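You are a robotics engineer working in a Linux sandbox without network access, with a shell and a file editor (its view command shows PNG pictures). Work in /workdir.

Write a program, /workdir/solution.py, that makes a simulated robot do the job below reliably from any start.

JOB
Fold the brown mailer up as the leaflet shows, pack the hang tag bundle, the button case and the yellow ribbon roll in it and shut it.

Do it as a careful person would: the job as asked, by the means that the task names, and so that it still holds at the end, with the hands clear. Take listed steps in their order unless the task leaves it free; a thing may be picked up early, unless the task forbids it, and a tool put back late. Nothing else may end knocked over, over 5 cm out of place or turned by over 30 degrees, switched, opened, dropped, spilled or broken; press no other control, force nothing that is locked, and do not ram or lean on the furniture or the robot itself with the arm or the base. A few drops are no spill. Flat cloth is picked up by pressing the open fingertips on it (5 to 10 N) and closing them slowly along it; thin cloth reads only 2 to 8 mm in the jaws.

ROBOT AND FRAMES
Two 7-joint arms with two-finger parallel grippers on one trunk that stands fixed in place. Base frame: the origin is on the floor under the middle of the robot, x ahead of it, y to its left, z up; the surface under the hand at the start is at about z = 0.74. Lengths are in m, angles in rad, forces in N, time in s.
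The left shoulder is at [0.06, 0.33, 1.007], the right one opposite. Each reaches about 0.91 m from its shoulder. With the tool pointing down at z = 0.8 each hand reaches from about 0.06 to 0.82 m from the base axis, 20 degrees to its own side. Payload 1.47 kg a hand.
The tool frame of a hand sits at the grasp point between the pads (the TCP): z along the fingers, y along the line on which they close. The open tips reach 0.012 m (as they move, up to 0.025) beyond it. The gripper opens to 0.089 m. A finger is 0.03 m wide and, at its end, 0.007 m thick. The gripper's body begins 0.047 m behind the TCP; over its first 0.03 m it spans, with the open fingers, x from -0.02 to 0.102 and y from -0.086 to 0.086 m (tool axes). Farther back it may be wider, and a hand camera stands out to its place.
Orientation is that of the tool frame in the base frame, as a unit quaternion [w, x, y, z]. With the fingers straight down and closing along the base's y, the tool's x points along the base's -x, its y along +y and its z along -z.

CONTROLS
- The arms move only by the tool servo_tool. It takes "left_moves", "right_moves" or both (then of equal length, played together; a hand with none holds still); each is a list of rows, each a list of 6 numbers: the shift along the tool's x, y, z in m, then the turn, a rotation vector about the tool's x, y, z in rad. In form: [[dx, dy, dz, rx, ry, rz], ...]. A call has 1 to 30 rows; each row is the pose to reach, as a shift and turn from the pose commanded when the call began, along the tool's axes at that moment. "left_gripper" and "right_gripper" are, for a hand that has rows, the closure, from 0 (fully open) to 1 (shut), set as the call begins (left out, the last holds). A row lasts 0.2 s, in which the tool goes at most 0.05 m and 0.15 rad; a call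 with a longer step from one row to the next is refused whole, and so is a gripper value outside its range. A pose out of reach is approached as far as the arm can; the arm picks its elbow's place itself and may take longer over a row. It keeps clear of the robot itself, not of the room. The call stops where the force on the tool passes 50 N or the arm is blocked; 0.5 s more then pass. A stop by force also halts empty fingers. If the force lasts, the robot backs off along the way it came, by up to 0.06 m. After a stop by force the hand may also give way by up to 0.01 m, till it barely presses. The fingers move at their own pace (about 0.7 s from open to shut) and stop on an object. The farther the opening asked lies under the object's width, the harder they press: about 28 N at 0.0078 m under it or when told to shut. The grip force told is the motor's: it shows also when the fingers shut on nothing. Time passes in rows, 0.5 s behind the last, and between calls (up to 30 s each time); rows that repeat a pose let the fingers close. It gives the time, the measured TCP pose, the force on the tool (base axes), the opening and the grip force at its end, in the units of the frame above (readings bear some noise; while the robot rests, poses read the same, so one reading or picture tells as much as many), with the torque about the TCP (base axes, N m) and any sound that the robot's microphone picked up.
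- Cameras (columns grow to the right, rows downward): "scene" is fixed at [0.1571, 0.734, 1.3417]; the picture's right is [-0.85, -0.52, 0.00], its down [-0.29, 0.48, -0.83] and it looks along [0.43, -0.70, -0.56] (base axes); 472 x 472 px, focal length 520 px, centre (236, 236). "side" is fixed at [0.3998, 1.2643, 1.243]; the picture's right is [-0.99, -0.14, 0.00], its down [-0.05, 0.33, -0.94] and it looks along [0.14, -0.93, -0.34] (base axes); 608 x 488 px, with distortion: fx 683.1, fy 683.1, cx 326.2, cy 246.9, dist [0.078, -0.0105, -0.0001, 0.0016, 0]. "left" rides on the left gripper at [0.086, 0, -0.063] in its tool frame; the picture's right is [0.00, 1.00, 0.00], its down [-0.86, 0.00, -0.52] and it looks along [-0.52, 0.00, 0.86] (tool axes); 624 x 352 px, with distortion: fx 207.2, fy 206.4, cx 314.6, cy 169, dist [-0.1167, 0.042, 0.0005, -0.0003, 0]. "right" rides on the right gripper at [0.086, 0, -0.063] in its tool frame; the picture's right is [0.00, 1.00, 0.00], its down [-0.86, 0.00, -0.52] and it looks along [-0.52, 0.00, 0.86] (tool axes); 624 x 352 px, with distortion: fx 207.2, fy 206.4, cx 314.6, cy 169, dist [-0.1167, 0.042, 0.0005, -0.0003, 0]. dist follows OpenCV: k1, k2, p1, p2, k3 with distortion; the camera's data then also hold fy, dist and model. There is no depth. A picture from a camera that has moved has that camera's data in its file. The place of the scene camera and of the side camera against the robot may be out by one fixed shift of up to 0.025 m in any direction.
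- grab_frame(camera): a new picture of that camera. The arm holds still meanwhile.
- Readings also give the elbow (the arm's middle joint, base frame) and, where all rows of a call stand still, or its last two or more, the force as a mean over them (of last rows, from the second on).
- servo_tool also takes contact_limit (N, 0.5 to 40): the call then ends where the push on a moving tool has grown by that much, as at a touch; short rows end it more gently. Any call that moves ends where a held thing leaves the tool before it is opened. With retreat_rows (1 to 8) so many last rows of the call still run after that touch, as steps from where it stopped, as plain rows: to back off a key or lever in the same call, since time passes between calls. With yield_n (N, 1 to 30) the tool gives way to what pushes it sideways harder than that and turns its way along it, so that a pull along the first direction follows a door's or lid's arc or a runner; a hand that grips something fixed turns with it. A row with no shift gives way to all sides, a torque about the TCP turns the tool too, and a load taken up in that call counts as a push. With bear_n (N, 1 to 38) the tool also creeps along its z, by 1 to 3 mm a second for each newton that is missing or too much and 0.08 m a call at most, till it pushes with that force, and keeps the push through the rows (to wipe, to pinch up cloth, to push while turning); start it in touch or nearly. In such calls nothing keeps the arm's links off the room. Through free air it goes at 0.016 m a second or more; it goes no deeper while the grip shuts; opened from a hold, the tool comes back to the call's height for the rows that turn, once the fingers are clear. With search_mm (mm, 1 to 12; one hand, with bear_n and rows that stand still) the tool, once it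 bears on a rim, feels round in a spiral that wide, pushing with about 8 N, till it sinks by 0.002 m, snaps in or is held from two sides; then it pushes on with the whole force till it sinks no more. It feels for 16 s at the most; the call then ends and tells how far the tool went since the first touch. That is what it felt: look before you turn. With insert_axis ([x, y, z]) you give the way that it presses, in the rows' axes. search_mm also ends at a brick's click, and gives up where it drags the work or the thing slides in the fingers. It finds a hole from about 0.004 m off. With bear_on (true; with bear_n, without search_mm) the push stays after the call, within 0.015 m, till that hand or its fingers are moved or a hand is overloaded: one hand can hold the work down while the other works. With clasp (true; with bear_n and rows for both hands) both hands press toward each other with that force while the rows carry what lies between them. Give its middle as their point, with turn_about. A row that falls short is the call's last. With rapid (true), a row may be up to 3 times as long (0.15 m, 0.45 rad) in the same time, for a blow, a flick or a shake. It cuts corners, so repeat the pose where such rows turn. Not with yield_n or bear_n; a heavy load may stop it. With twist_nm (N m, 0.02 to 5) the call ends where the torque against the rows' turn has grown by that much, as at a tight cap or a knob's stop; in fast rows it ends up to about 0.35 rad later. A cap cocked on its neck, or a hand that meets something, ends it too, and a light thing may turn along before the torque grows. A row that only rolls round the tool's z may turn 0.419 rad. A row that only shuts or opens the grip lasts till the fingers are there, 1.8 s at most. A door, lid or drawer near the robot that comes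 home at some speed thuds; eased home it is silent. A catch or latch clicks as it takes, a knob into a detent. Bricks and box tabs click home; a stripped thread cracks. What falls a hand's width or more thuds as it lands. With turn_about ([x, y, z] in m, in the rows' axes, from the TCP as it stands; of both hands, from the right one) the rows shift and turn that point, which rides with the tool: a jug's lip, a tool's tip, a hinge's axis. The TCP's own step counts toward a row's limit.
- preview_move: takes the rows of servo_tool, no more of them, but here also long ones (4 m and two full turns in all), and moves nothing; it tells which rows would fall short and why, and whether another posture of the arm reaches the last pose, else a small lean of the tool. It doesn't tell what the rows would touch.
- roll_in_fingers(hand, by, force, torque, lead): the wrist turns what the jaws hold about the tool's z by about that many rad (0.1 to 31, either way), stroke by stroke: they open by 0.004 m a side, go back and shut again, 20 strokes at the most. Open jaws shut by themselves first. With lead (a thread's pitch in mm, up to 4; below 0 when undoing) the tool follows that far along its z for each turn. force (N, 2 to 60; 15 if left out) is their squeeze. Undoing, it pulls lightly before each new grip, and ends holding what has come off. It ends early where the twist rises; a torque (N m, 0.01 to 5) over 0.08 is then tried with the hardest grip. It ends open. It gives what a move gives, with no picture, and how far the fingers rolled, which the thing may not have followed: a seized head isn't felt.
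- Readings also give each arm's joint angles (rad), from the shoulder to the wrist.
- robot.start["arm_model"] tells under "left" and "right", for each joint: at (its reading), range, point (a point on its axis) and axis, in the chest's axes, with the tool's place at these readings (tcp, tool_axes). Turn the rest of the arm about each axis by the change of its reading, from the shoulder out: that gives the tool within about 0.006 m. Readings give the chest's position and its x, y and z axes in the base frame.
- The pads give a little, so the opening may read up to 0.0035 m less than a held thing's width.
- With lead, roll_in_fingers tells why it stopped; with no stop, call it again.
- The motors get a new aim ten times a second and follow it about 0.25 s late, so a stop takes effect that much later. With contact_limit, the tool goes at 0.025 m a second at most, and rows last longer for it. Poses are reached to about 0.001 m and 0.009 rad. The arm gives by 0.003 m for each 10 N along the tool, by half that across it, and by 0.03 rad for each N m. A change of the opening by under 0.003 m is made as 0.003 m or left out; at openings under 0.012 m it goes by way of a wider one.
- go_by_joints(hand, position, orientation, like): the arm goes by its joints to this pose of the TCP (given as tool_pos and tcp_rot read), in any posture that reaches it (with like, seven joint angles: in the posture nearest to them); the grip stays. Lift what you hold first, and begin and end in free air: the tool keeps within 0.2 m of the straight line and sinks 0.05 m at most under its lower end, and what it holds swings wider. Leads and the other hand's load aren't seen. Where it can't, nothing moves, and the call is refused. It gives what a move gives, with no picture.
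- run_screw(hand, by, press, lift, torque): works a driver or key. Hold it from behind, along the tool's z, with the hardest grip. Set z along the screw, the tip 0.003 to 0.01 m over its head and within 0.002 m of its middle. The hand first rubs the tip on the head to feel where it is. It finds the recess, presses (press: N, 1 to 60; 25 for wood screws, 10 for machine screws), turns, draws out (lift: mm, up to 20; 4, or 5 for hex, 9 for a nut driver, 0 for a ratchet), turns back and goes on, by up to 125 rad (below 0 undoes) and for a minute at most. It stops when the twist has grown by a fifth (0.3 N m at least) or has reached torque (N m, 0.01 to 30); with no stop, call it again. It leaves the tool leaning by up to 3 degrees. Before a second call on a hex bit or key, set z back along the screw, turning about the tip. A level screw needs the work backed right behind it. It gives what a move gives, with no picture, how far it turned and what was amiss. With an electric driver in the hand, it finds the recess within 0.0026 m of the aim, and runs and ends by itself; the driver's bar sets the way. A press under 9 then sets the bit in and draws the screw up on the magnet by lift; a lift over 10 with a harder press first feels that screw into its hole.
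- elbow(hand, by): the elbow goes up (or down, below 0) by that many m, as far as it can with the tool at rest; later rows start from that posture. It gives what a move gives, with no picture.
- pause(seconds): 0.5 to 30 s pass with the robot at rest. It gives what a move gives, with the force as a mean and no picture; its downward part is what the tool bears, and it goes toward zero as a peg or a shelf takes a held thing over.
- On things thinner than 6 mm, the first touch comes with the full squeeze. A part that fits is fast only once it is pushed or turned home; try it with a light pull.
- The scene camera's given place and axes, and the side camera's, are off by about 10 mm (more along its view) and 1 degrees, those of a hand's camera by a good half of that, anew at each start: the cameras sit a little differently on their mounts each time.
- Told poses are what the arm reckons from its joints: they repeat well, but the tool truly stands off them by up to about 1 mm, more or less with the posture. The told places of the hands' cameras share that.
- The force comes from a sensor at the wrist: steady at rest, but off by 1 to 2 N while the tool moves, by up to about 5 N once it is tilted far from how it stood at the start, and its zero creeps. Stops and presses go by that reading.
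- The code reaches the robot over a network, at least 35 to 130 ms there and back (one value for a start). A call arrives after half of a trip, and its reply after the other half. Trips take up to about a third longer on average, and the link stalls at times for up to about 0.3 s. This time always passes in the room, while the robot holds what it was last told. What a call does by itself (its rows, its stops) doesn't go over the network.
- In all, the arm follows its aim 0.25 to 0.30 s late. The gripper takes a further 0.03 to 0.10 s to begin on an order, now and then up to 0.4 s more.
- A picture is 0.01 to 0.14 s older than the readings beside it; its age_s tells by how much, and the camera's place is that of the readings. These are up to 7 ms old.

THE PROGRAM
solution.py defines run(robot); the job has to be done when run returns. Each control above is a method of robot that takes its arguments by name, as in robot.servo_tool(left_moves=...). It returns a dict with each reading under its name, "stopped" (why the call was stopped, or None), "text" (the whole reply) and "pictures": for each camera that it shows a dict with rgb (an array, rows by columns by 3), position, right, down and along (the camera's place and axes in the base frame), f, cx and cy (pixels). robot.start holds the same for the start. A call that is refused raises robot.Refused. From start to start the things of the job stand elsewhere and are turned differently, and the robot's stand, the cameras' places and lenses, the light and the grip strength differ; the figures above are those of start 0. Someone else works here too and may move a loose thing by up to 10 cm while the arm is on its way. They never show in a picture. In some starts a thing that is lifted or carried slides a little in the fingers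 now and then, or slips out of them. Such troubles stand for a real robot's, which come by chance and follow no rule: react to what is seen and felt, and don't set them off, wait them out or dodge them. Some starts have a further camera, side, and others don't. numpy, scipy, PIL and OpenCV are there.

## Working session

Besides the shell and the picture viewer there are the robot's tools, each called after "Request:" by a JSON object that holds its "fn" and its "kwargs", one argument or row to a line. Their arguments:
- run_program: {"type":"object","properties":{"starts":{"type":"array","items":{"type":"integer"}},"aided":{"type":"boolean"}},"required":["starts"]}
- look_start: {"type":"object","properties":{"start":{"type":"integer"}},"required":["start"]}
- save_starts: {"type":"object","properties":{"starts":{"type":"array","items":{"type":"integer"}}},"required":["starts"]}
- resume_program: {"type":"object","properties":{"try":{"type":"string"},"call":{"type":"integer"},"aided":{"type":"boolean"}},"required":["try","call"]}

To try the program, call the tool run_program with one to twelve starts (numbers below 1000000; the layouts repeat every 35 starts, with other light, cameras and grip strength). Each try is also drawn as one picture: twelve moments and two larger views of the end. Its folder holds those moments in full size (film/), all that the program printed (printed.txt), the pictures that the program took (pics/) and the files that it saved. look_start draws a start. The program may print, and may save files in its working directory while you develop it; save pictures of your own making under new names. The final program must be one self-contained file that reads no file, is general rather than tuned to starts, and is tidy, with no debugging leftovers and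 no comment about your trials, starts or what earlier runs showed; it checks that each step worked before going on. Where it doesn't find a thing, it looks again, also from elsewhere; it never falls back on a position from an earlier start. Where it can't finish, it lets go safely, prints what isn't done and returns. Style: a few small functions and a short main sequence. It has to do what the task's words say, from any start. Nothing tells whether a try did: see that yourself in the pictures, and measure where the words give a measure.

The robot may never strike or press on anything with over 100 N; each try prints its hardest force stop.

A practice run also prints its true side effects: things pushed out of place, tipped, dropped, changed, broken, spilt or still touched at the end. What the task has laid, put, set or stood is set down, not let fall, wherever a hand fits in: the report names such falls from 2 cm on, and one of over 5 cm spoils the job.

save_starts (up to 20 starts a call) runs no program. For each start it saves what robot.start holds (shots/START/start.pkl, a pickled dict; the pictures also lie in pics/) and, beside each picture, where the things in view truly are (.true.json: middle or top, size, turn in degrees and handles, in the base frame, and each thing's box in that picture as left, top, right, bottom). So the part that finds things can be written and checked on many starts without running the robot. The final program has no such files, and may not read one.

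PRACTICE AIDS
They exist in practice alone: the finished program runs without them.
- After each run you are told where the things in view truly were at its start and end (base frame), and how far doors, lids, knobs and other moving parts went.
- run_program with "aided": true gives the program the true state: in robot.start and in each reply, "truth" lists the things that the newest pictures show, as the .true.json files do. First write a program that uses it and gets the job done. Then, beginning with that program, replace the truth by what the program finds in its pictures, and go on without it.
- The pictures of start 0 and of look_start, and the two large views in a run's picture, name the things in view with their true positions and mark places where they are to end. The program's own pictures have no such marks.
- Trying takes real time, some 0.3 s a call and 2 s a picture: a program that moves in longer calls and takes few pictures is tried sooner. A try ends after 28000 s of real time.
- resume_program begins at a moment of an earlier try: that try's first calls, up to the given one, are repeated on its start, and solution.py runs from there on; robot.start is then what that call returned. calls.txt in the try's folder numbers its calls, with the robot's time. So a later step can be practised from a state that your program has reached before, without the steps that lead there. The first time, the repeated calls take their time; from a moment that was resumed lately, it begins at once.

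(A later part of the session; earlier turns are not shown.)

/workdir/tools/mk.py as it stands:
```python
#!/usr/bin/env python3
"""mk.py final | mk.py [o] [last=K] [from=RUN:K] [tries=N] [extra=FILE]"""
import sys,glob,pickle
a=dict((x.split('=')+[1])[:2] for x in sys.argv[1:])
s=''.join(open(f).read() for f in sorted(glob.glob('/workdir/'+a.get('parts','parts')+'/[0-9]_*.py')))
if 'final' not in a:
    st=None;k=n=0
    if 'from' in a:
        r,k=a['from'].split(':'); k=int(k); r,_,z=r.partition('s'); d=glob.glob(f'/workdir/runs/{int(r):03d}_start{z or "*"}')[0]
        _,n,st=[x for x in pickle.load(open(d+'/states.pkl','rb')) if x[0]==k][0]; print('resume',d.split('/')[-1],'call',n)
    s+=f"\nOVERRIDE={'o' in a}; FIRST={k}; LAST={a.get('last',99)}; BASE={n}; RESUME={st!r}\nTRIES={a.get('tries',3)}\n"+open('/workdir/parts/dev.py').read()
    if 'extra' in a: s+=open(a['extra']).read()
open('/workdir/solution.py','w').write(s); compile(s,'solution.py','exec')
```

```bash
cd /workdir; cat $(ls -d runs/* | tail -1)/log.txt | cut -c1-200 | head -70
```

```text
== 9 roll the left wall in after call 229 clock 532.9 real 0
   swing left [ 1.   0.  -0.7  1.6  0.   1.5  1.9] 535.9
   swing left [-2.2  1.2  2.1  2.6 -0.2  0.5  0.4] 540.5
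#232 raise_side:1056 l[-267  -16   75]F[-0.3 -0.3 -0.4]w0 r[ 82 -60  98]F[ 0.2  0.2 -0.5]w40 m[0 0]y-0t0 Ri95 Rt84
#233 raise_side:1058 l[-257  -16   26]F[-0.5 -0.3 -0.5]w0 r[ 51 -60  34]F[ 0.3  0.3 -0.6]w40 m[0 0]y-0t0 Ri95 Rt84
#234 pinch_card:894 l[-257  -16   27]F[-0.3 -0.1 -0.5]w0 r[ 52 -59  34]F[-0.1  0.8 -0.9]w3 m[0 0]y-0t0 Ri95 Rt84
#235 raise_side:1060 l[-257  -16   27]F[-0.2 -0.2 -0.6]w0 r[ 56 -60  62]F[ 0.   0.3 -1.2]w3 m[0 0]y0t8 Ri95 Rt84
#236 raise_side:1062 l[-210  -16   27]F[ 0.   0.  -0.8]w0 r[ 56 -60  62]F[-0.4  0.3 -1.3]w3 m[0 0]y0t8 Ri95 Rt84
#237 raise_side:1063 l[-207  -16   45]F[-0.8 -0.2 -1.1]w0 r[ 51 -59  38]F[ 0.5 -1.   4.6]w3 m[-4  1]y-0t4 Li6 Lo13 Lt7 Ri95 Rt84
#238 raise_side:1064 l[-107  -16  101]F[-1.1  0.1 -0.3]w0 r[ 51 -58  38]F[ 0.7 -0.4  5.5]w3 m[-3  1]y-0t4 Li4 Lo84 Lt4 Ri95 Rt84
#239 raise_side:1066 l[-124  -16   78]F[-0.9 -0.4 -0.2]w48 r[ 51 -58  38]F[ 0.6 -0.3  4.8]w3 m[-3  1]y-0t4 Li3 Lo83 Lt4 Ri95 Rt84
#240 raise_side:1068 l[-81 -15  70]F[-2.5  0.3  2.5]w49 r[ 52 -59  36]F[0.7 0.4 2.4]w3 m[-1  0]y0t2 Li8 Lo90 Lt74 Ri95 Rt84
#241 tuck_in_side:1074 l[-72 -10  35]F[-2.1 -3.1  6.2]w51 r[ 52 -60  35]F[1.1 0.5 0. ]w3 m[1 0]y-0t0 Li40 Lo90 Lt100 Ri95 Rt84
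#242 tuck_in_side:1077 l[-76  -9  32]F[-0.4 -0.4  8. ]w44 r[ 52 -60  35]F[2.7 0.1 0.9]w3 m[1 0]y-0t0 Li60 Lo90 Lt99 Ri95 Rt84
#243 tuck_in_side:1077 l[-76  -9  32]F[ 2.2 -2.1 15.9]w43 r[ 52 -60  35]F[2.3 0.3 0.1]w3 m[1 0]y-1t0 Li61 Lo90 Lt99 Ri95 Rt84
#244 tuck_in_side:1077 l[-77  -9  32]F[ 4.5 -1.8 19.6]w43 r[ 52 -60  35]F[ 1.5  0.4 -0.7]w3 m[1 0]y-1t0 Li62 Lo89 Lt99 Ri95 Rt84
#245 tuck_in_side:1077 l[-78  -9  32]F[ 8.1 -0.7 17.3]w43 r[ 51 -60  35]F[-1.5  0.5  0.2]w3 m[0 0]y-1t0 Li62 Lo89 Lt98 Ri95 Rt84
#246 tuck_in_side:1077 l[-81 -10  32]F[ 8.8 -1.7  6.9]w43 r[ 48 -61  35]F[-7.   1.1 -1.8]w3 m[-3 -1]y-0t0 Li63 Lo89 Lt98 Ri95 Rt84
#247 tuck_in_side:1078 l[-81 -11  32]F[ 8.  -2.9  9. ]w43 r[ 48 -61  35]F[-7.5  2.  -2.8]w3 m[-3 -1]y-0t0 Li63 Lo89 Lt98 Ri95 Rt84
#248 tuck_in_side:1081 l[-81  -9  29]F[ 7.5 -2.5 24. ]w45 r[ 48 -61  35]F[-7.6  1.7 -2.5]w3 m[-3 -1]y-0t0 Li63 Lo89 Lt98 Ri95 Rt84
#249 tuck_in_side:1082 l[-78 -10  29]F[ 2.3 -0.  -0.2]w45 r[ 51 -60  35]F[-2.4 -0.6 -0.1]w3 m[-1 -1]y0t0 Li64 Lo89 Lt97 Ri95 Rt84
   ! servo_tool stopped in row 3 (left hand): the held thing left the tool; the commanded pose is now the measured one
#251 press_side_home:1090 l[-89 -39  93]F[-0.2 -0.5 -0.2]w23 r[ 53 -60  35]F[-0.5 -0.1  0. ]w3 m[ 0 -1]y-0t1 Li38 Lo56 Lt62 Ri95 Rt84
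#252 press_side_home:1091 l[-88  10  76]F[-0.4 -0.3  0.3]w0 r[ 53 -60  35]F[-0.1 -0.7  0.7]w3 m[ 0 -1]y0t1 eLB86 Li44 Lo51 Lt72 Ri95 Rt84
#253 press_side_home:1093 l[-87  10  72]F[-4.6 -7.  28.7]w0 r[ 53 -60  34]F[-0.6  1.9 -3.2]w3 m[ 1 -1]y-0t0 Li49 Lo52 Lt69 Ri95 Rt84
#254 press_side_home:1094 l[-100  -50  105]F[-0.2 -0.3  0. ]w0 r[ 52 -60  35]F[-0.2  0.1 -0.9]w3 m[1 0]y-0t0 Li37 Lo51 Lt58 Ri95 Rt84
#255 roll_side:1116 l[-76 -34  93]F[-0.1 -0.7 -0.1]w48 r[ 53 -60  35]F[-0.2  0.  -0.6]w3 m[1 0]y-0t0 eLB86 Li37 Lo51 Lt58 Ri95 Rt84
#256 tuck_in_side:1074 l[-73  -8  35]F[-3.3  0.3  4. ]w52 r[ 56 -59  35]F[5.  0.1 0. ]w3 m[5 1]y-0t0 eLB115 eLF119 Li44 Lo55 Lt73 Ri95 Rt84
#257 tuck_in_side:1077 l[-76  -8  32]F[0.2 0.8 9.8]w45 r[ 54 -60  35]F[3.5 0.1 0.4]w3 m[3 0]y-0t0 eLB103 eLF104 Li46 Lo53 Lt72 Ri95 Rt84
#258 tuck_in_side:1077 l[-78  -7  31]F[ 1.3  0.7 17.2]w45 r[ 54 -60  35]F[ 2.9 -0.   0.5]w3 m[2 0]y-0t0 Li46 Lo52 Lt72 Ri95 Rt84
#259 tuck_in_side:1077 l[-78  -7  31]F[ 3.6  0.9 21. ]w45 r[ 53 -60  35]F[2.7 0.1 0.5]w3 m[2 0]y-0t0 Li46 Lo52 Lt72 Ri95 Rt84
#260 tuck_in_side:1077 l[-79  -8  31]F[ 7.   1.2 20.3]w45 r[ 53 -60  35]F[0.1 0.8 0.4]w3 m[2 0]y-0t0 eLB86 eLF87 Li46 Lo51 Lt72 Ri95 Rt84
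#261 tuck_in_side:1077 l[-86  -9  31]F[ 2.9 -1.2  8. ]w43 r[ 51 -60  35]F[-2.8  1.  -0.7]w3 m[-1 -1]y0t0 eLB85 eLF87 Li47 Lo45 Lt73 Ri95 Rt84
#262 tuck_in_side:1078 l[-87  -9  30]F[ 0.8 -1.1  8.3]w42 r[ 51 -60  34]F[-3.1  1.9 -2.3]w3 m[ 0 -1]y0t0 eLB85 eLF87 Li47 Lo44 Lt73 Ri95 Rt84
   ! servo_tool stopped in row 6 (left hand): the held thing left the tool; the commanded pose is now the measured one
#264 tuck_in_side:1081 l[-87  -8  30]F[ -6.4 -10.8  40.2]w38 r[ 52 -60  34]F[ 2.2  1.9 -1.8]w3 m[ 1 -1]y0t0 Li46 Lo42 Lt75 Ri95 Rt84
#265 tuck_in_side:1082 l[-89  -9  30]F[-1.5 -0.6  1.9]w37 r[ 52 -60  35]F[ 1.1  0.3 -0.2]w3 m[ 0 -1]y0t0 eLB86 Li46 Lo40 Lt76 Ri95 Rt84
   ! servo_tool stopped in row 3 (left hand): the held thing left the tool; the commanded pose is now the measured one
#267 press_side_home:1090 l[-89 -39  92]F[-0.2 -0.5 -0.3]w30 r[ 51 -60  34]F[-0.  -0.2 -0.4]w3 m[ 0 -1]y0t0 Li31 Lo51 Lt51 Ri95 Rt84
#268 press_side_home:1091 l[-87  10  75]F[ 0.1 -0.5 -0.3]w30 r[ 51 -60  34]F[ 0.1  0.3 -1.2]w3 m[ 0 -1]y0t0 eLB86 Li31 Lo49 Lt51 Ri95 Rt84
#269 press_side_home:1093 l[-88  10  55]F[-0.1 -0.5 -0.3]w30 r[ 51 -60  34]F[ 0.1  0.3 -0.9]w3 m[ 0 -1]y0t0 eLB86 Li38 Lo40 Lt60 Ri95 Rt84
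#270 press_side_home:1094 l[-100  -50  105]F[ 0.1 -0.3  0.2]w30 r[ 51 -60  34]F[ 0.4  0.2 -0.4]w3 m[ 0 -1]y0t1 Li36 Lo40 Lt57 Ri95 Rt84
#271 roll_side:1116 l[-76 -32  93]F[ 0.1 -0.5 -0.2]w47 r[ 51 -60  34]F[ 0.   0.1 -0.9]w3 m[ 0 -1]y0t0 Li35 Lo35 Lt54 Ri95 Rt84
#272 tuck_in_side:1074 l[-71  -9  33]F[ 2.1 -1.5  2.2]w47 r[ 51 -60  34]F[-1.7  0.5  0. ]w3 m[-1  0]y-0t0 eLB86 Li63 Lt89 Ri95 Rt84
#273 tuck_in_side:1077 l[-75  -9  27]F[ 3.  -0.7  2.6]w38 r[ 50 -60  34]F[-2.2  0.2  0. ]w3 m[-1  0]y-0t0 eLB86 eLF94 Li66 Lt91 Ri95 Rt84
#274 tuck_in_side:1077 l[-79  -9  22]F[ 3.2 -0.   1.7]w30 r[ 50 -60  34]F[-2.  -0.3  0.5]w3 m[-1 -1]y0t0 eLB86 eLF98 Li69 Lt94 Ri95 Rt84
#275 tuck_in_side:1077 l[-82  -9  20]F[ 3.7 -0.7  1.9]w24 r[ 50 -60  34]F[-3.7  0.9 -2. ]w3 m[-1 -1]y0t0 eLB86 eLF99 Li70 Lt94 Ri95 Rt84
#276 tuck_in_side:1077 l[-85  -9  20]F[ 3.3 -0.4  1.8]w17 r[ 51 -60  34]F[-2.9  0.6 -1.9]w3 m[-1 -1]y0t0 eLB86 eLF100 Li70 Lt94 Ri95 Rt84
#277 tuck_in_side:1077 l[-88  -9  25]F[ 2.  -1.1  1.7]w12 r[ 51 -60  34]F[-2.4  0.8 -2.4]w3 m[-1 -1]y1t0 eLB86 eLF95 Li69 Lt90 Ri95 Rt84
#278 tuck_in_side:1078 l[-89  -9  26]F[ 2.6 -1.6  2.6]w5 r[ 51 -60  34]F[-2.7  1.  -2.5]w3 m[-1 -1]y0t0 eLB86 eLF93 Li70 Lt89 Ri95 Rt84
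  #278 TROUBLE the left wall is not in the fingers
#279 let_go:261 l[-87  -9  26]F[ 3.1 -0.1  2.3]w20 r[ 50 -60  34]F[-2.4  0.  -0.6]w18 m[-7  2]y1t0 eLB86 eLF93 Li70 Lt89 Ri95 Rt84
#280 let_go:265 l[-90 -42  86]F[-0.  -0.9 -0.7]w21 r[ 81 -60  97]F[-0.1  0.1 -1.2]w18 m[10 -8]y7t0 eLB86 eLF80 Li40 Lo12 Lt57 Ri95 Rt84
   swing left [-0.2  0.   0.5  1.6 -0.   1.5  1.9] 651.3
   swing left [-0.2  0.   0.5  1.6 -0.   1.5  1.9] 656.6
  look (503,16,-82) o0.94 err[-0.8 -1. ]-0.3 Rt90/84 Li90/40 Ri90/95 eLB90/86
#288 centre:884 r[  0 -58  80]F[ 0.7 -0.3  0.3]w34 m[-1  1]y0t0 eLB86 eLF80 Ri95 Rt84
#289 centre:885 r[  0 -59  38]F[ 0.8 -0.3 -0.2]w34 m[-1  1]y0t0 eLB86 eLF80 Lo12 Ri95 Rt84
#290 pinch_card:894 r[  0 -59  38]F[ 0.7 -0.4 -0.1]w3 m[-1  1]y0t0 eLB86 eLF80 Lo12 Ri95 Rt84
#291 centre:887 r[-17 -60  38]F[ 0.6 -0.2 -0.4]w3 m[-10  -1]y-8t0 eLB86 eLF80 Lo12 Ri95 Rt84
#292 centre:888 r[-17 -60  39]F[ 0.5 -0.2 -0.2]w30 m[-10  -2]y-8t0 eLB86 eLF80 Lo12 Ri95 Rt84
   swing left [-0.2 -0.   0.5  1.7  0.   1.5  1.9] 676.9
   swing left [-0.2 -0.   0.5  1.7  0.   1.5  1.9] 681.2
  look (500,26,-90) o0.95 err[ 0.  -0.3]0.3 Rt90/84 Li90/40 Ri90/95 eLB90/86 eLF90/80
   swing left [ 1.2 -0.  -0.8  1.7 -0.   1.5  1.9] 685.8
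   swing left [-2.2  1.2  2.1  2.7 -0.2  0.5  0.4] 691.0
#302 raise_side:1056 l[-267  -15   74]F[-0.2  0.  -0.6]w0 r[ 82 -59  97]F[ 0.6  0.2 -0.9]w40 m[0 0]y-0t0 Li40 Lt57 Ri95 Rt84
#303 raise_side:1058 l[-256  -16   27]F[-0.2  0.1 -0.3]w0 r[ 52 -59  34]F[ 0.2 -0.1 -0.5]w40 m[0 0]y-0t0 Li40 Lt57 Ri95 Rt84
#304 pinch_card:894 l[-256  -16   27]F[-0.3  0.2 -0.4]w0 r[ 52 -59  34]F[ 0.1 -0.  -0.5]w3 m[0 1]y-0t0 Li40 Lt57 Ri95 Rt84
#305 raise_side:1060 l[-257  -16   27]F[-0.1  0.  -0.3]w0 r[ 56 -59  61]F[ 0.3  0.1 -0.8]w3 m[0 1]y-0t8 Li40 Lt57 Ri95 Rt84
```

```bash
cd /workdir; diff -r parts parts_076 && echo same; cd tools; python3 mk.py final; cd ..; cmp <(cat parts/[0-9]_*.py) solution.py && echo final_ok; awk 'length>120' solution.py | wc -l; wc -l solution.py parts/*.py
```

```text
same
final_ok
0
  1344 solution.py
   267 parts/1_base.py
    72 parts/2_model.py
   260 parts/3_vision.py
   189 parts/4_things.py
   489 parts/5_fold.py
    67 parts/6_main.py
   103 parts/dev.py
  2791 total
```

```bash
cd /workdir; cat parts/5_fold.py
```

```text
# ------------------------------------------------------------ moving the mailer

def at_edge(edge):
    """The blank with its front wall out over the table's edge, turned to suit the right arm."""
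    return Mailer(edge + 72, 50, -65)


def way_to_edge(box, edge):
    """Poses of the blank: to where it has room to turn, round, and out to the edge."""
    goal = at_edge(edge)
    yaw = wrap(goal.yaw, box.yaw)
    stops = np.array([[*(box.place + box.turn @ PIVOT), box.yaw], [*turning_spot(edge), box.yaw],
                      [*turning_spot(edge), yaw], [*(goal.place + goal.turn @ PIVOT), yaw]])
    if box.is_near(goal, 60, 15):
        stops = stops[[0, -1]]
    way = [stops[0]]
    for a, b in zip(stops, stops[1:]):
        way += list(np.linspace(a, b, int(np.linalg.norm((b - a) * (1, 1, 1, 5)) / 25) + 2)[1:])
    return [Mailer(*(stop[:3] - rot(stop[3] * Z) @ PIVOT)[:2], stop[3]) for stop in way]


def in_corner(box, corner, camera=Y, height=-1.8, gap=0.5):
    """Shut fingers on the table, in the corner between an ear and a side wall."""
    return box.pose(np.r_[corner * (np.array([151, 77]) + gap), height], -Z, camera)


def over_edge(path, edge):
    """Ease the fingers up where their path comes back onto the table."""
    return [raised(b, 2.3 * (abs(b[0][0] - edge) < 40 and b[0][0] > a[0][0])) for a, b in zip(path, path[1:])]


def stroke(way, corner):
    """As much of the way as the arms can go with the right hand in this corner."""
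    for n, box in enumerate(way):
        poses = {s: in_corner(box, s * corner) for s in HAND}
        reach = [np.linalg.norm(stretch(s, poses[s])) for s in HAND]
        apart = poses[-1][0][1] - poses[1][0][1]
        if abs(box.yaw - way[0].yaw) > 92 or apart < 45 or min(reach) < 240 or max(reach) > 700:
            return way[:n]
    return way


def best_corner(way, edge):
    """The right hand's corner for the longest stroke, with both fingers on the table if that can be."""
    def merit(corner):
        boxes = stroke(way, corner)
        return len(boxes), all(in_corner(box, s * corner)[0][0] > edge + 15 for box in boxes for s in HAND)

    return max(np.array([(1, 1), (1, -1), (-1, 1), (-1, -1)]), key=merit)


def drag(job):
    """Slide the flat blank between two fingertips, as far toward the edge as one stroke goes."""
    arms, way = job.arms, way_to_edge(job.box, job.edge)
    corner = best_corner(way, job.edge)
    way = stroke(way, corner)
    if len(way) < 2:
        raise Trouble('the blank is out of reach')
    cameras = {s: Y * np.sign(way[len(way) // 2].turn[:, 1] @ heading(25 * s)) for s in HAND}

    def cage(box, **place):
        return {s: in_corner(box, s * corner, cameras[s], **place) for s in HAND}

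    arms.enter(cage(way[0], height=24, gap=8), grip={-1: 0, 1: 0})
    if not arms.move(cage(way[0], height=4, gap=8), step=4, touch=5):
        arms.move({s: [cage(way[0], gap=8)[s], cage(way[0])[s]] for s in HAND}, step=3)
        arms.move({s: over_edge([cage(box)[s] for box in way], job.edge) for s in HAND}, step=13)
        arms.move(cage(way[-1], height=2, gap=4))
        job.box = way[-1]


def drag_to_edge(job):
    """Bring the blank to the table's edge, in as many strokes as it takes."""
    for _ in range(8):
        if job.box.is_near(at_edge(job.edge), 16, 6):
            return
        try:
            drag(job)
        except Trouble:
            job.arms.let_go()
        job.look()
    raise Trouble('the blank did not get to the edge of the table')


def centre(job, y=MIDDLE):
    """Slide the mailer by its front wall to where both arms work best, unless it is there."""
    arms, goal = job.arms, Mailer(max(500, job.edge + 85), y, -90, job.box.folds)
    if job.box.is_near(goal, 20, 7):
        return
    s = 1 if job.box.place[1] + y < 200 else -1

    def on_wall(box, height, out=0):
        return box.pose((0, -59 - out, height), -Z, s * X)

    out = 45 * cs(job.box.folds['front wall'])[0]
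    arms.enter({s: on_wall(job.box, 80, out)}, grip={s: 34})
    arms.move({s: [on_wall(job.box, 42, out), on_wall(job.box, 38)]}, step=10)
    pinch_card(arms, s)
    arms.move({s: on_wall(goal, 39)}, step=15, turn=4.5)
    arms.grip({s: 30})
    job.box = goal
    job.look()


def pinch_card(arms, *sides):
    arms.grip(dict.fromkeys(sides, 0))
    check_card(arms, *sides)


def check_card(arms, *sides):
    if not all(1 < arms.width(s) < 9 for s in sides):
        raise Trouble('the card is not in the fingers')


def check_free(arms, side):
    if np.linalg.norm(arms.reading[HAND[side] + '_wrist_force'][:2]) > 9:
        raise Trouble('the card is caught on something')


# -------------------------------------------------------- front and back walls

def press_down(arms, side, pose):
    """Come down the last bit onto the card and bear on it."""
    arms.move({side: raised(pose, 16)}, step=20)
    arms.move({side: pose}, step=4)


def on_base(box):
    return box.pose((-30, 18, -2.5), lean(24, 90), -X)


def on_side_wall(box, side):
    """Open fingers pressing a flat side wall to the table."""
    return box.pose((190 * side, 0, -7.5), lean(15, 90 - 90 * side), side * X, tip(70, 15))


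def under_front(box, angle, tilt=45, push=2):
    """Shut fingers, from the robot's side, under the front wall at an angle."""
    along, face = rot(-angle * X) @ -Y, rot(-angle * X) @ Z
    fingers, flat = lean(tilt, -90), rot(tilt * X) @ Y
    crease = np.array([-30, push - 59, 1.5])
    if angle < 90 - tilt:
        point = crease + 63 * along - 1.5 * face + 14 * fingers - 6.3 * flat
    else:
        point = crease + 49 * along - (1.5 + 5 * abs(flat @ face)) * face
    return box.pose(point, fingers, -X)


def under_lid(box, angle, x=-48):
    """Shut left fingers behind the lid, which is in line with the back wall at an angle."""
    along, face = rot(angle * X) @ Y, rot(angle * X) @ Z
    tilt, azimuth = (np.interp(angle, (26, 80, 120, 150), v) for v in ((55, 50, 35, 25), (190, 175, 135, 120)))
    tool = axes(lean(tilt, azimuth), heading(azimuth - 90))
    depth = np.clip((x + 77) / max(tool[0, 2], 0.1), 0, 35)
    corners = np.array([(i, j * (5 + k / 12), -k) for i, j, k in product((-15, 15), (-1, 1), (0, depth))]) @ tool.T
    point = (x, 59, 1.5) + 198 * along - (1.5 + (corners @ face).max()) * face
    return box.pose(point, tool[:, 2], tool[:, 0])


def crease_front(job):
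    """Lift the front wall from below, where it stands out over the table's edge."""
    drag_to_edge(job)
    arms, box = job.arms, job.box
    arms.enter({-1: raised(on_base(box), 40), 1: under_front(box, 60, 25, -70)}, grip={-1: 0, 1: 0})
    press_down(arms, -1, on_base(box))
    arms.move({1: [under_front(box, 20, 25, -14), under_front(box, 0, 25, -12)]}, step=20)
    arms.move({1: [under_front(box, angle, 25, 1) for angle in (0, 5, 10, 15)]}, step=4)
    arms.move({1: [under_front(box, angle, np.interp(angle, (15, 40), (25, 45))) for angle in range(20, 101, 5)]},
              step=6, wait=10)
    arms.move({1: [under_front(box, angle, push=0) for angle in (90, 80, 70, 60)] + [under_front(box, 60, push=-25)]},
              step=12)


def crease_back(job):
    """Press the sprung front wall down so that the lid tips up, get under the lid and lift it."""
    arms, box = job.arms, job.box

    def on_front(angle):
        c, s = cs(angle)
        return box.pose((30, -59 - 34 * c + 6.5 * s, 2 + 34 * s), -Z, X)

    front, above = box.folds['front wall'], box.pose((30, -70, 90), -Z, X)
    holding = box.pose((20, -5, -2), lean(18, -45), X)
    arms.enter({1: above, -1: under_lid(box, 30, -190)}, grip={-1: 0, 1: 0})
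    arms.move({1: on_front(front + 10), -1: under_lid(box, 26, -165)}, step=20)
    arms.move({1: [on_front(angle) for angle in np.linspace(front, 0, 5)]}, step=6)
    arms.move({-1: under_lid(box, 26)}, step=20)
    arms.move({1: [on_front(20), on_front(40), above]}, step=8)
    arms.move({1: raised(holding, 60)}, step=20)
    press_down(arms, 1, holding)
    arms.move({-1: [under_lid(box, angle) for angle in range(32, 97, 8)]}, step=18, wait=10)
    arms.move({-1: [under_lid(box, angle) for angle in range(88, 23, -8)] + [under_lid(box, 24, -170)]}, step=25)


def raise_front(job):
    """Overbend the front wall so that it springs back to upright."""
    arms, box = job.arms, job.box
    arms.enter({-1: raised(on_base(box), 100), 1: under_front(box, 60, push=-50)}, grip={-1: 0, 1: 0})
    press_down(arms, -1, on_base(box))
    arms.move({1: under_front(box, 25, push=-10)}, step=10)
    arms.move({1: [under_front(box, angle) for angle in np.linspace(30, 141, 13)]}, step=6, wait=40)
    arms.move({1: [under_front(box, angle, push=0) for angle in range(130, 69, -10)]}, step=12)
    arms.move({1: under_front(box, 70, push=-25)})


def raise_back(job):
    """Overbend the back wall, by the lid, so that it springs back to upright."""
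    arms, box = job.arms, job.box
    arms.enter({-1: under_lid(box, 26, -170), 1: raised(on_side_wall(box, 1), 100)}, grip={-1: 0, 1: 70})
    press_down(arms, 1, on_side_wall(box, 1))
    arms.move({-1: under_lid(box, 26)}, step=20)
    arms.move({-1: [under_lid(box, angle) for angle in range(32, 153, 8)]}, step=18, wait=40)
    arms.move({-1: [under_lid(box, angle) for angle in range(144, 63, -8)] + [under_lid(box, 64, -170)]}, step=25)


# ---------------------------------------------------------- ears and side walls

def behind_ear(box, side, end, angle, gap=0):
    """Shut fingers on the outside of the back (end 1) or front (end -1) ear at an angle."""
    c, s = cs(angle)
    along, face = np.array([side * c, -end * s, 0]), np.array([side * s, end * c, 0])
    azimuth = np.interp(angle, (0, 45, 90, 150), (15, 0, -20, -50) if end > 0 else (-30, -25, -20, -15))
    fingers = lean(np.interp(angle, (0, 90, 150), (45, 42, 36)), azimuth) * (side, 1, 1)
    camera = heading(azimuth + 90) * (side, 1, 1)
    corners = np.array(list(product((-15, 15), (-5, 5), [0]))) @ axes(fingers, camera).T
    touching = np.average(corners, axis=0, weights=np.exp(-(corners @ face) / 2))
    point = (90 * side, 60 * end, 0) + (38 - touching @ along) * along + (1.5 + gap - (corners @ face).min()) * face
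    return box.pose(point + (6 - corners[:, 2].min()) * Z, fingers, camera)


def fold_ears(job, side):
    """Overbend the two ears of one side so that they stay turned in."""
    centre(job)
    arms, box = job.arms, job.box
    arms.enter({-side: raised(on_side_wall(box, -side), 100), side: drawn_back(behind_ear(box, side, 1, -15, 12), 120)},
               grip={-side: 70, side: 0})
    press_down(arms, -side, on_side_wall(box, -side))
    for end, most in ((1, 150), (-1, 144)):
        start = behind_ear(box, side, end, -15, 12)
        arms.move({side: [drawn_back(start, 75), start]}, step=25)
        arms.move({side: [behind_ear(box, side, end, angle) for angle in np.linspace(-5, most, 14)]}, step=9, wait=30)
        arms.move({side: [behind_ear(box, side, end, angle) for angle in np.linspace(most, 75, 6)]}, step=12)
        arms.move({side: drawn_back(arms.aim[side], 90)})


def on_front_wall(box, side, lift=0, roll=0):
    """The jaws round the front wall, with the mailer lifted and rolled by them."""
    turn = rot(side * roll * Y)
    return box.pose(turn @ (52 * side, -59, 34) + lift * Z, turn @ lean(25, 90 - 90 * side), side * X)


def at_side(box, side, x, z, tilt, width, y=-28, slant=35):
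    """The outer fingertip at (x, z) beside a side wall; the hand slants forward, clear of the lid."""
    c, s = cs(tilt)
    point = side * (x - c * width / 2), y, z + s * width / 2
    return box.pose(point, rot(side * tilt * Y) @ lean(slant, -90), Y, tip(width, -15))


def raise_side(arms, box, side):
    """Lift the mailer to get a finger under a side wall, stand that up and turn its top in."""
    def under(angle, radius=112):
        c, s = cs(angle)
        return at_side(box, side, 96.7 + radius * c, radius * s - 3.5, 55, 0)

    holding = on_front_wall(box, -side)
    # The shoulder is turned round first, or the hand would dip on its way to the side.
    arms.swing(side, arms.aim[side], SHOULDER_POSTURE)
    arms.enter({-side: drawn_back(holding, 70), side: at_side(box, side, 260, 70, 55, 0)},
               {-side: 40, side: 0}, {side: SIDE_POSTURE})
    arms.move({-side: holding, side: at_side(box, side, 250, 22, 55, 0)}, step=15)
    pinch_card(arms, -side)
    arms.move({-side: on_front_wall(box, -side, 35, 8)}, step=8)
    check_card(arms, -side)
    arms.move({side: at_side(box, side, 203, 22, 55, 0)}, step=10)
    arms.move({-side: holding, side: under(23)}, step=8)
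    arms.move({side: [under(angle) for angle in range(30, 91, 10)] + [under(88, 100)]}, step=12)
    check_free(arms, side)
    arms.move({side: at_side(box, side, 131, 54, 55, 48)}, grip={side: 48}, step=20, wait=2)
    course = (100, 52, 55), (98.5, 51, 40), (97.5, 50, 27)
    arms.move({side: [at_side(box, side, *point, 48) for point in course]}, step=6, turn=4)
    check_free(arms, side)


def tuck_in_side(arms, box, side, depth):
    """Close the jaws down on a side wall so that its tabs sink into their slots."""
    arms.move({side: [at_side(box, side, 96.5, 47, 0, 48), at_side(box, side, 96, 25, 0, 48, -22, 28)]}, step=5, turn=4)
    check_free(arms, side)
    for width, z in ((38, 19), (30, 14), (24, 12), (17, 12), (12, 18)):
        arms.move({side: at_side(box, side, 95.5, z, 0, width, -22, 28)}, grip={side: width}, step=10, wait=2)
    arms.grip({side: 6})
    if arms.width(side) < 7:
        raise Trouble(f'the {HAND[side]} wall is not in the fingers')
    arms.move({side: raised(arms.aim[side], -depth)}, step=3, wait=2)
    arms.grip({side: 24})


def press_side_home(arms, box, side):
    """Press on the top of a rolled side wall with shut fingers."""
    def on_top(height):
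        return box.pose((88 * side, -4, height), lean(25, -90), Y, tip(0, -15))

    arms.move({side: arms.shifted(side, box.turn @ (0, -30, 80))})
    arms.move({side: [on_top(82), on_top(70)]}, grip={side: 0}, step=8)
    check_free(arms, side)
    arms.move({side: on_top(50)}, step=3, wait=3)
    arms.move({side: [on_top(85), raised(box.pose((100 * side, -50, 85), lean(25, -90), Y), 20)]})


def roll_side(job, side):
    """Stand a side wall up, roll its inner wall over the ears and lock it till it clicks."""
    centre(job)
    arms, box, clicks = job.arms, job.box, job.arms.clicks
    first = box.folds[HAND[-side] + ' outer wall'] < 45
    raise_side(arms, box, side)
    if first:
        # Nothing holds the back wall upright yet, so the free hand does while its ear is trapped.
        arms.grip({-side: 30})
        arms.move({-side: drawn_back(arms.aim[-side], 70)})
        arms.move({-side: [under_lid(box, 110, -200), under_lid(box, 68, -200), under_lid(box, 68)]}, grip={-side: 0})
        arms.move({-side: [under_lid(box, angle) for angle in (80, 90, 98)]}, step=10)
    for depth in (12, 13, 14, 15):
        tuck_in_side(arms, box, side, depth)
        if first and depth == 12:
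            arms.move({-side: [under_lid(box, 75), under_lid(box, 75, -200)]})
        press_side_home(arms, box, side)
        if arms.clicks >= clicks + 2:
            break
        arms.move({side: at_side(box, side, 100, 85, 0, 48, -45)}, grip={side: 48}, wait=3)
    else:
        raise Trouble(f'the {HAND[side]} wall did not click home')
    if not first:
        # Only now that the walls stand square can the first one sink all the way.
        arms.grip({-side: 30})
        arms.move({-side: drawn_back(arms.aim[-side], 70)})
        press_side_home(arms, box, -side)


# ---------------------------------------------------------------------- the lid

def on_lid(tilt, point):
    """A point of the lid, which has come forward from upright by tilt; z runs from its crease to the tuck flap's."""
    return (0, 59, 64.5) + rot(tilt * X) @ point


def lid_angles(box):
    """The lid's tilt and the tuck flap's fold."""
    return box.folds['lid'] + box.folds['back wall'] - 90, box.folds['tuck flap']


def on_tuck(box, angle, tilt=0):
    """The right jaws round the tuck flap, from the side."""
    flap = rot((tilt + angle) * X)
    return box.pose(on_lid(tilt, (52, 0, 114.4)) + flap @ (32 * Z), flap @ lean(70, 0), flap @ -Z)


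def on_wing(box, side, angle, tilt=3):
    """The jaws round a wing of the lid."""
    lid, along = rot(tilt * X), heading(-angle) * (side, 1, 1)
    return box.pose(on_lid(tilt, (82 * side, 0, 66) + 20 * along), lid @ (-along - Z) / np.sqrt(2), lid @ Z)


def lid_press(box, tilt, along=114.4):
    """Shut right fingers on the outside of the lid."""
    return box.pose(on_lid(tilt, (15, 0, along)) + 3 * Z, lean(12, 0), Y)


def astride(box, tilt, angle):
    """Open jaws over the ridge between lid and tuck flap; the front finger sets the angles of both."""
    point = on_lid(tilt, (5, 0, 114.4)) + rot((tilt + angle) * X) @ (0, 1.5, 33)
    return box.pose(point, lean(np.clip(tilt - 40, 0, 28), -90), -X, tip(43, 0, -21.5))


def rocked_back(box, tilt, slant):
    """The same jaws with the rear finger bearing on the lid."""
    return box.pose(on_lid(tilt, (5, 1.5, 78)), lean(slant, -90), -X, tip(43, 0, 21.5))


def backstop(box, gap):
    """Open left fingers behind the back wall."""
    return box.pose((0, 60.5 + gap, 30), rot(-12 * X) @ lean(30, 180), Y, tip(70, -15))


def bend_lid_back(job):
    """Take the forward set out of the lid, whose wing would be in the way of the second side wall."""
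    centre(job)
    arms, box = job.arms, job.box

    def before_lid(tilt):
        return box.pose(on_lid(tilt, (-35, -1.5, 95)), lean(45, -90), Y, tip(0, 15))

    holding = on_front_wall(box, 1)
    arms.enter({1: drawn_back(holding, 70), -1: before_lid(40)}, grip={1: 40, -1: 0})
    arms.move({1: holding}, step=15)
    pinch_card(arms, 1)
    arms.move({-1: [before_lid(tilt) for tilt in (15, 0, -12, -24)]}, step=10, wait=25)
    arms.move({-1: [before_lid(tilt) for tilt in (-5, 15, 40)]}, step=15)
    arms.grip({1: 30})
    arms.move({1: drawn_back(holding, 70)})


def fold_tuck(job):
    """Overbend the tuck flap while the other hand holds the front wall."""
    centre(job)
    arms, box = job.arms, job.box
    tilt, angle = lid_angles(box)
    start, holding = on_tuck(box, angle, tilt), on_front_wall(box, -1)
    arms.enter({1: drawn_back(start, 90), -1: drawn_back(holding, 80)}, grip={1: 50, -1: 26})
    arms.move({1: start, -1: holding}, step=20)
    pinch_card(arms, -1, 1)
    arms.move({1: [on_tuck(box, a) for a in np.linspace(angle, 115, 8)]}, step=10, wait=30)
    arms.move({1: [on_tuck(box, a) for a in (100, 86, 72)]}, step=10)
    arms.grip({1: 24, -1: 24})
    arms.move({1: drawn_back(arms.aim[1], 110), -1: drawn_back(holding, 90)})
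    arms.move({-1: arms.shifted(-1, box.turn @ (-60, 0, 30))})


def release_wing(arms, box, side):
    """Slip the fingers off a folded wing and take the hand away."""
    arms.grip({side: 16})
    arms.move({side: drawn_back(on_wing(box, side, 90, 30), 60)}, step=15)
    arms.move({side: [arms.shifted(side, box.turn @ (55 * side, 0, 0)),
                      box.pose((200 * side, -20, 220), lean(35, -90), Y)]})
    arms.withdraw(box.place, [side])


def fold_wings(job):
    """Fold both wings in, lead them inside the walls and leave the lid half lowered."""
    arms, box = job.arms, job.box
    wings = {s: box.folds[HAND[s] + ' lid wing'] for s in HAND}
    start = {s: on_wing(box, s, wings[s], lid_angles(box)[0]) for s in HAND}
    arms.enter({s: drawn_back(on_wing(box, s, 0), 150) for s in HAND},
               dict.fromkeys(HAND, 50), dict.fromkeys(HAND, WING_POSTURE))
    # With the elbows high the wrists would straighten and flip half way through the fold.
    for s in HAND:
        arms.lower_elbow(s, 230)
    arms.move({s: [drawn_back(start[s], 65), start[s]] for s in HAND}, step=20)
    pinch_card(arms, -1, 1)
    arms.move({s: [on_wing(box, s, angle) for angle in np.linspace(wings[s], 93, 8)] for s in HAND}, step=10)
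    arms.move({s: [on_wing(box, s, 93, t) for t in (10, 20, 30)] for s in HAND}, step=8)
    release_wing(arms, box, 1)
    arms.enter({1: raised(lid_press(box, 30), 30)}, grip={1: 0})
    arms.move({1: raised(lid_press(box, 30), -1)}, step=8)
    release_wing(arms, box, -1)
    arms.move({1: [lid_press(box, t) for t in (37, 45, 54, 63)]}, step=8, wait=25)
    arms.move({1: [lid_press(box, t) for t in (54, 45, 36)]}, step=10)


def lift_lid(job):
    """Raise the lid again from under its tuck flap, which has come down outside the front wall."""
    arms, box = job.arms, job.box

    def from_front(y, z):
        return box.pose((5, y, z), lean(55, -90), -X)

    holding = box.pose((-93, 15, 59), lean(25, 180), Y)
    arms.enter({-1: raised(holding, 30), 1: from_front(-135, 22)}, grip={-1: 0, 1: 0})
    press_down(arms, -1, holding)
    arms.move({1: [from_front(*p) for p in ((-76, 22), (-78, 75), (-66, 110), (-44, 140))]}, step=8, wait=25)
    arms.move({1: [from_front(-66, 110), from_front(-120, 110)], -1: raised(holding, 30)}, step=12)
    job.look({'lid': 40, 'tuck flap': 45})


def lead_flap_in(job):
    """Bend the tuck flap in behind the front wall while the lid comes down."""
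    arms, box = job.arms, job.box
    tilt, angle = lid_angles(box)
    arms.enter({-1: raised(backstop(box, 30), 60)}, grip={-1: 70})
    arms.move({-1: [backstop(box, 15), backstop(box, 0.5)]}, step=10)
    arms.enter({1: raised(astride(box, tilt, angle), 25)}, grip={1: 43})
    course = [*np.linspace((tilt, angle + 5), (tilt + 3, 110), 6), (58, 112), (64, 111), (69, 106)]
    arms.move({1: [astride(box, *point) for point in course] + [rocked_back(box, 75, 15), rocked_back(box, 81, 0)]},
              step=4, turn=3)
    arms.grip({1: 60})
    arms.move({1: raised(arms.aim[1], 50), -1: backstop(box, 20)}, step=12)


def shut(job):
    """Get the tuck flap behind the front wall and press the lid down flat."""
    tilt, angle = lid_angles(job.box)
    if tilt > 60 and angle < 75:
        lift_lid(job)
    if tilt <= 60 or angle < 75:
        lead_flap_in(job)
    job.arms.move({1: raised(lid_press(job.box, 70, 100), 20)}, grip={1: 0})
    if job.arms.move({1: [lid_press(job.box, tilt, 100) for tilt in (70, 80, 86, 92.5)]}, step=6, wait=25, touch=15):
        raise Trouble('something keeps the lid from going down')
    job.arms.move({1: raised(job.arms.aim[1], 40)}, step=12)
```

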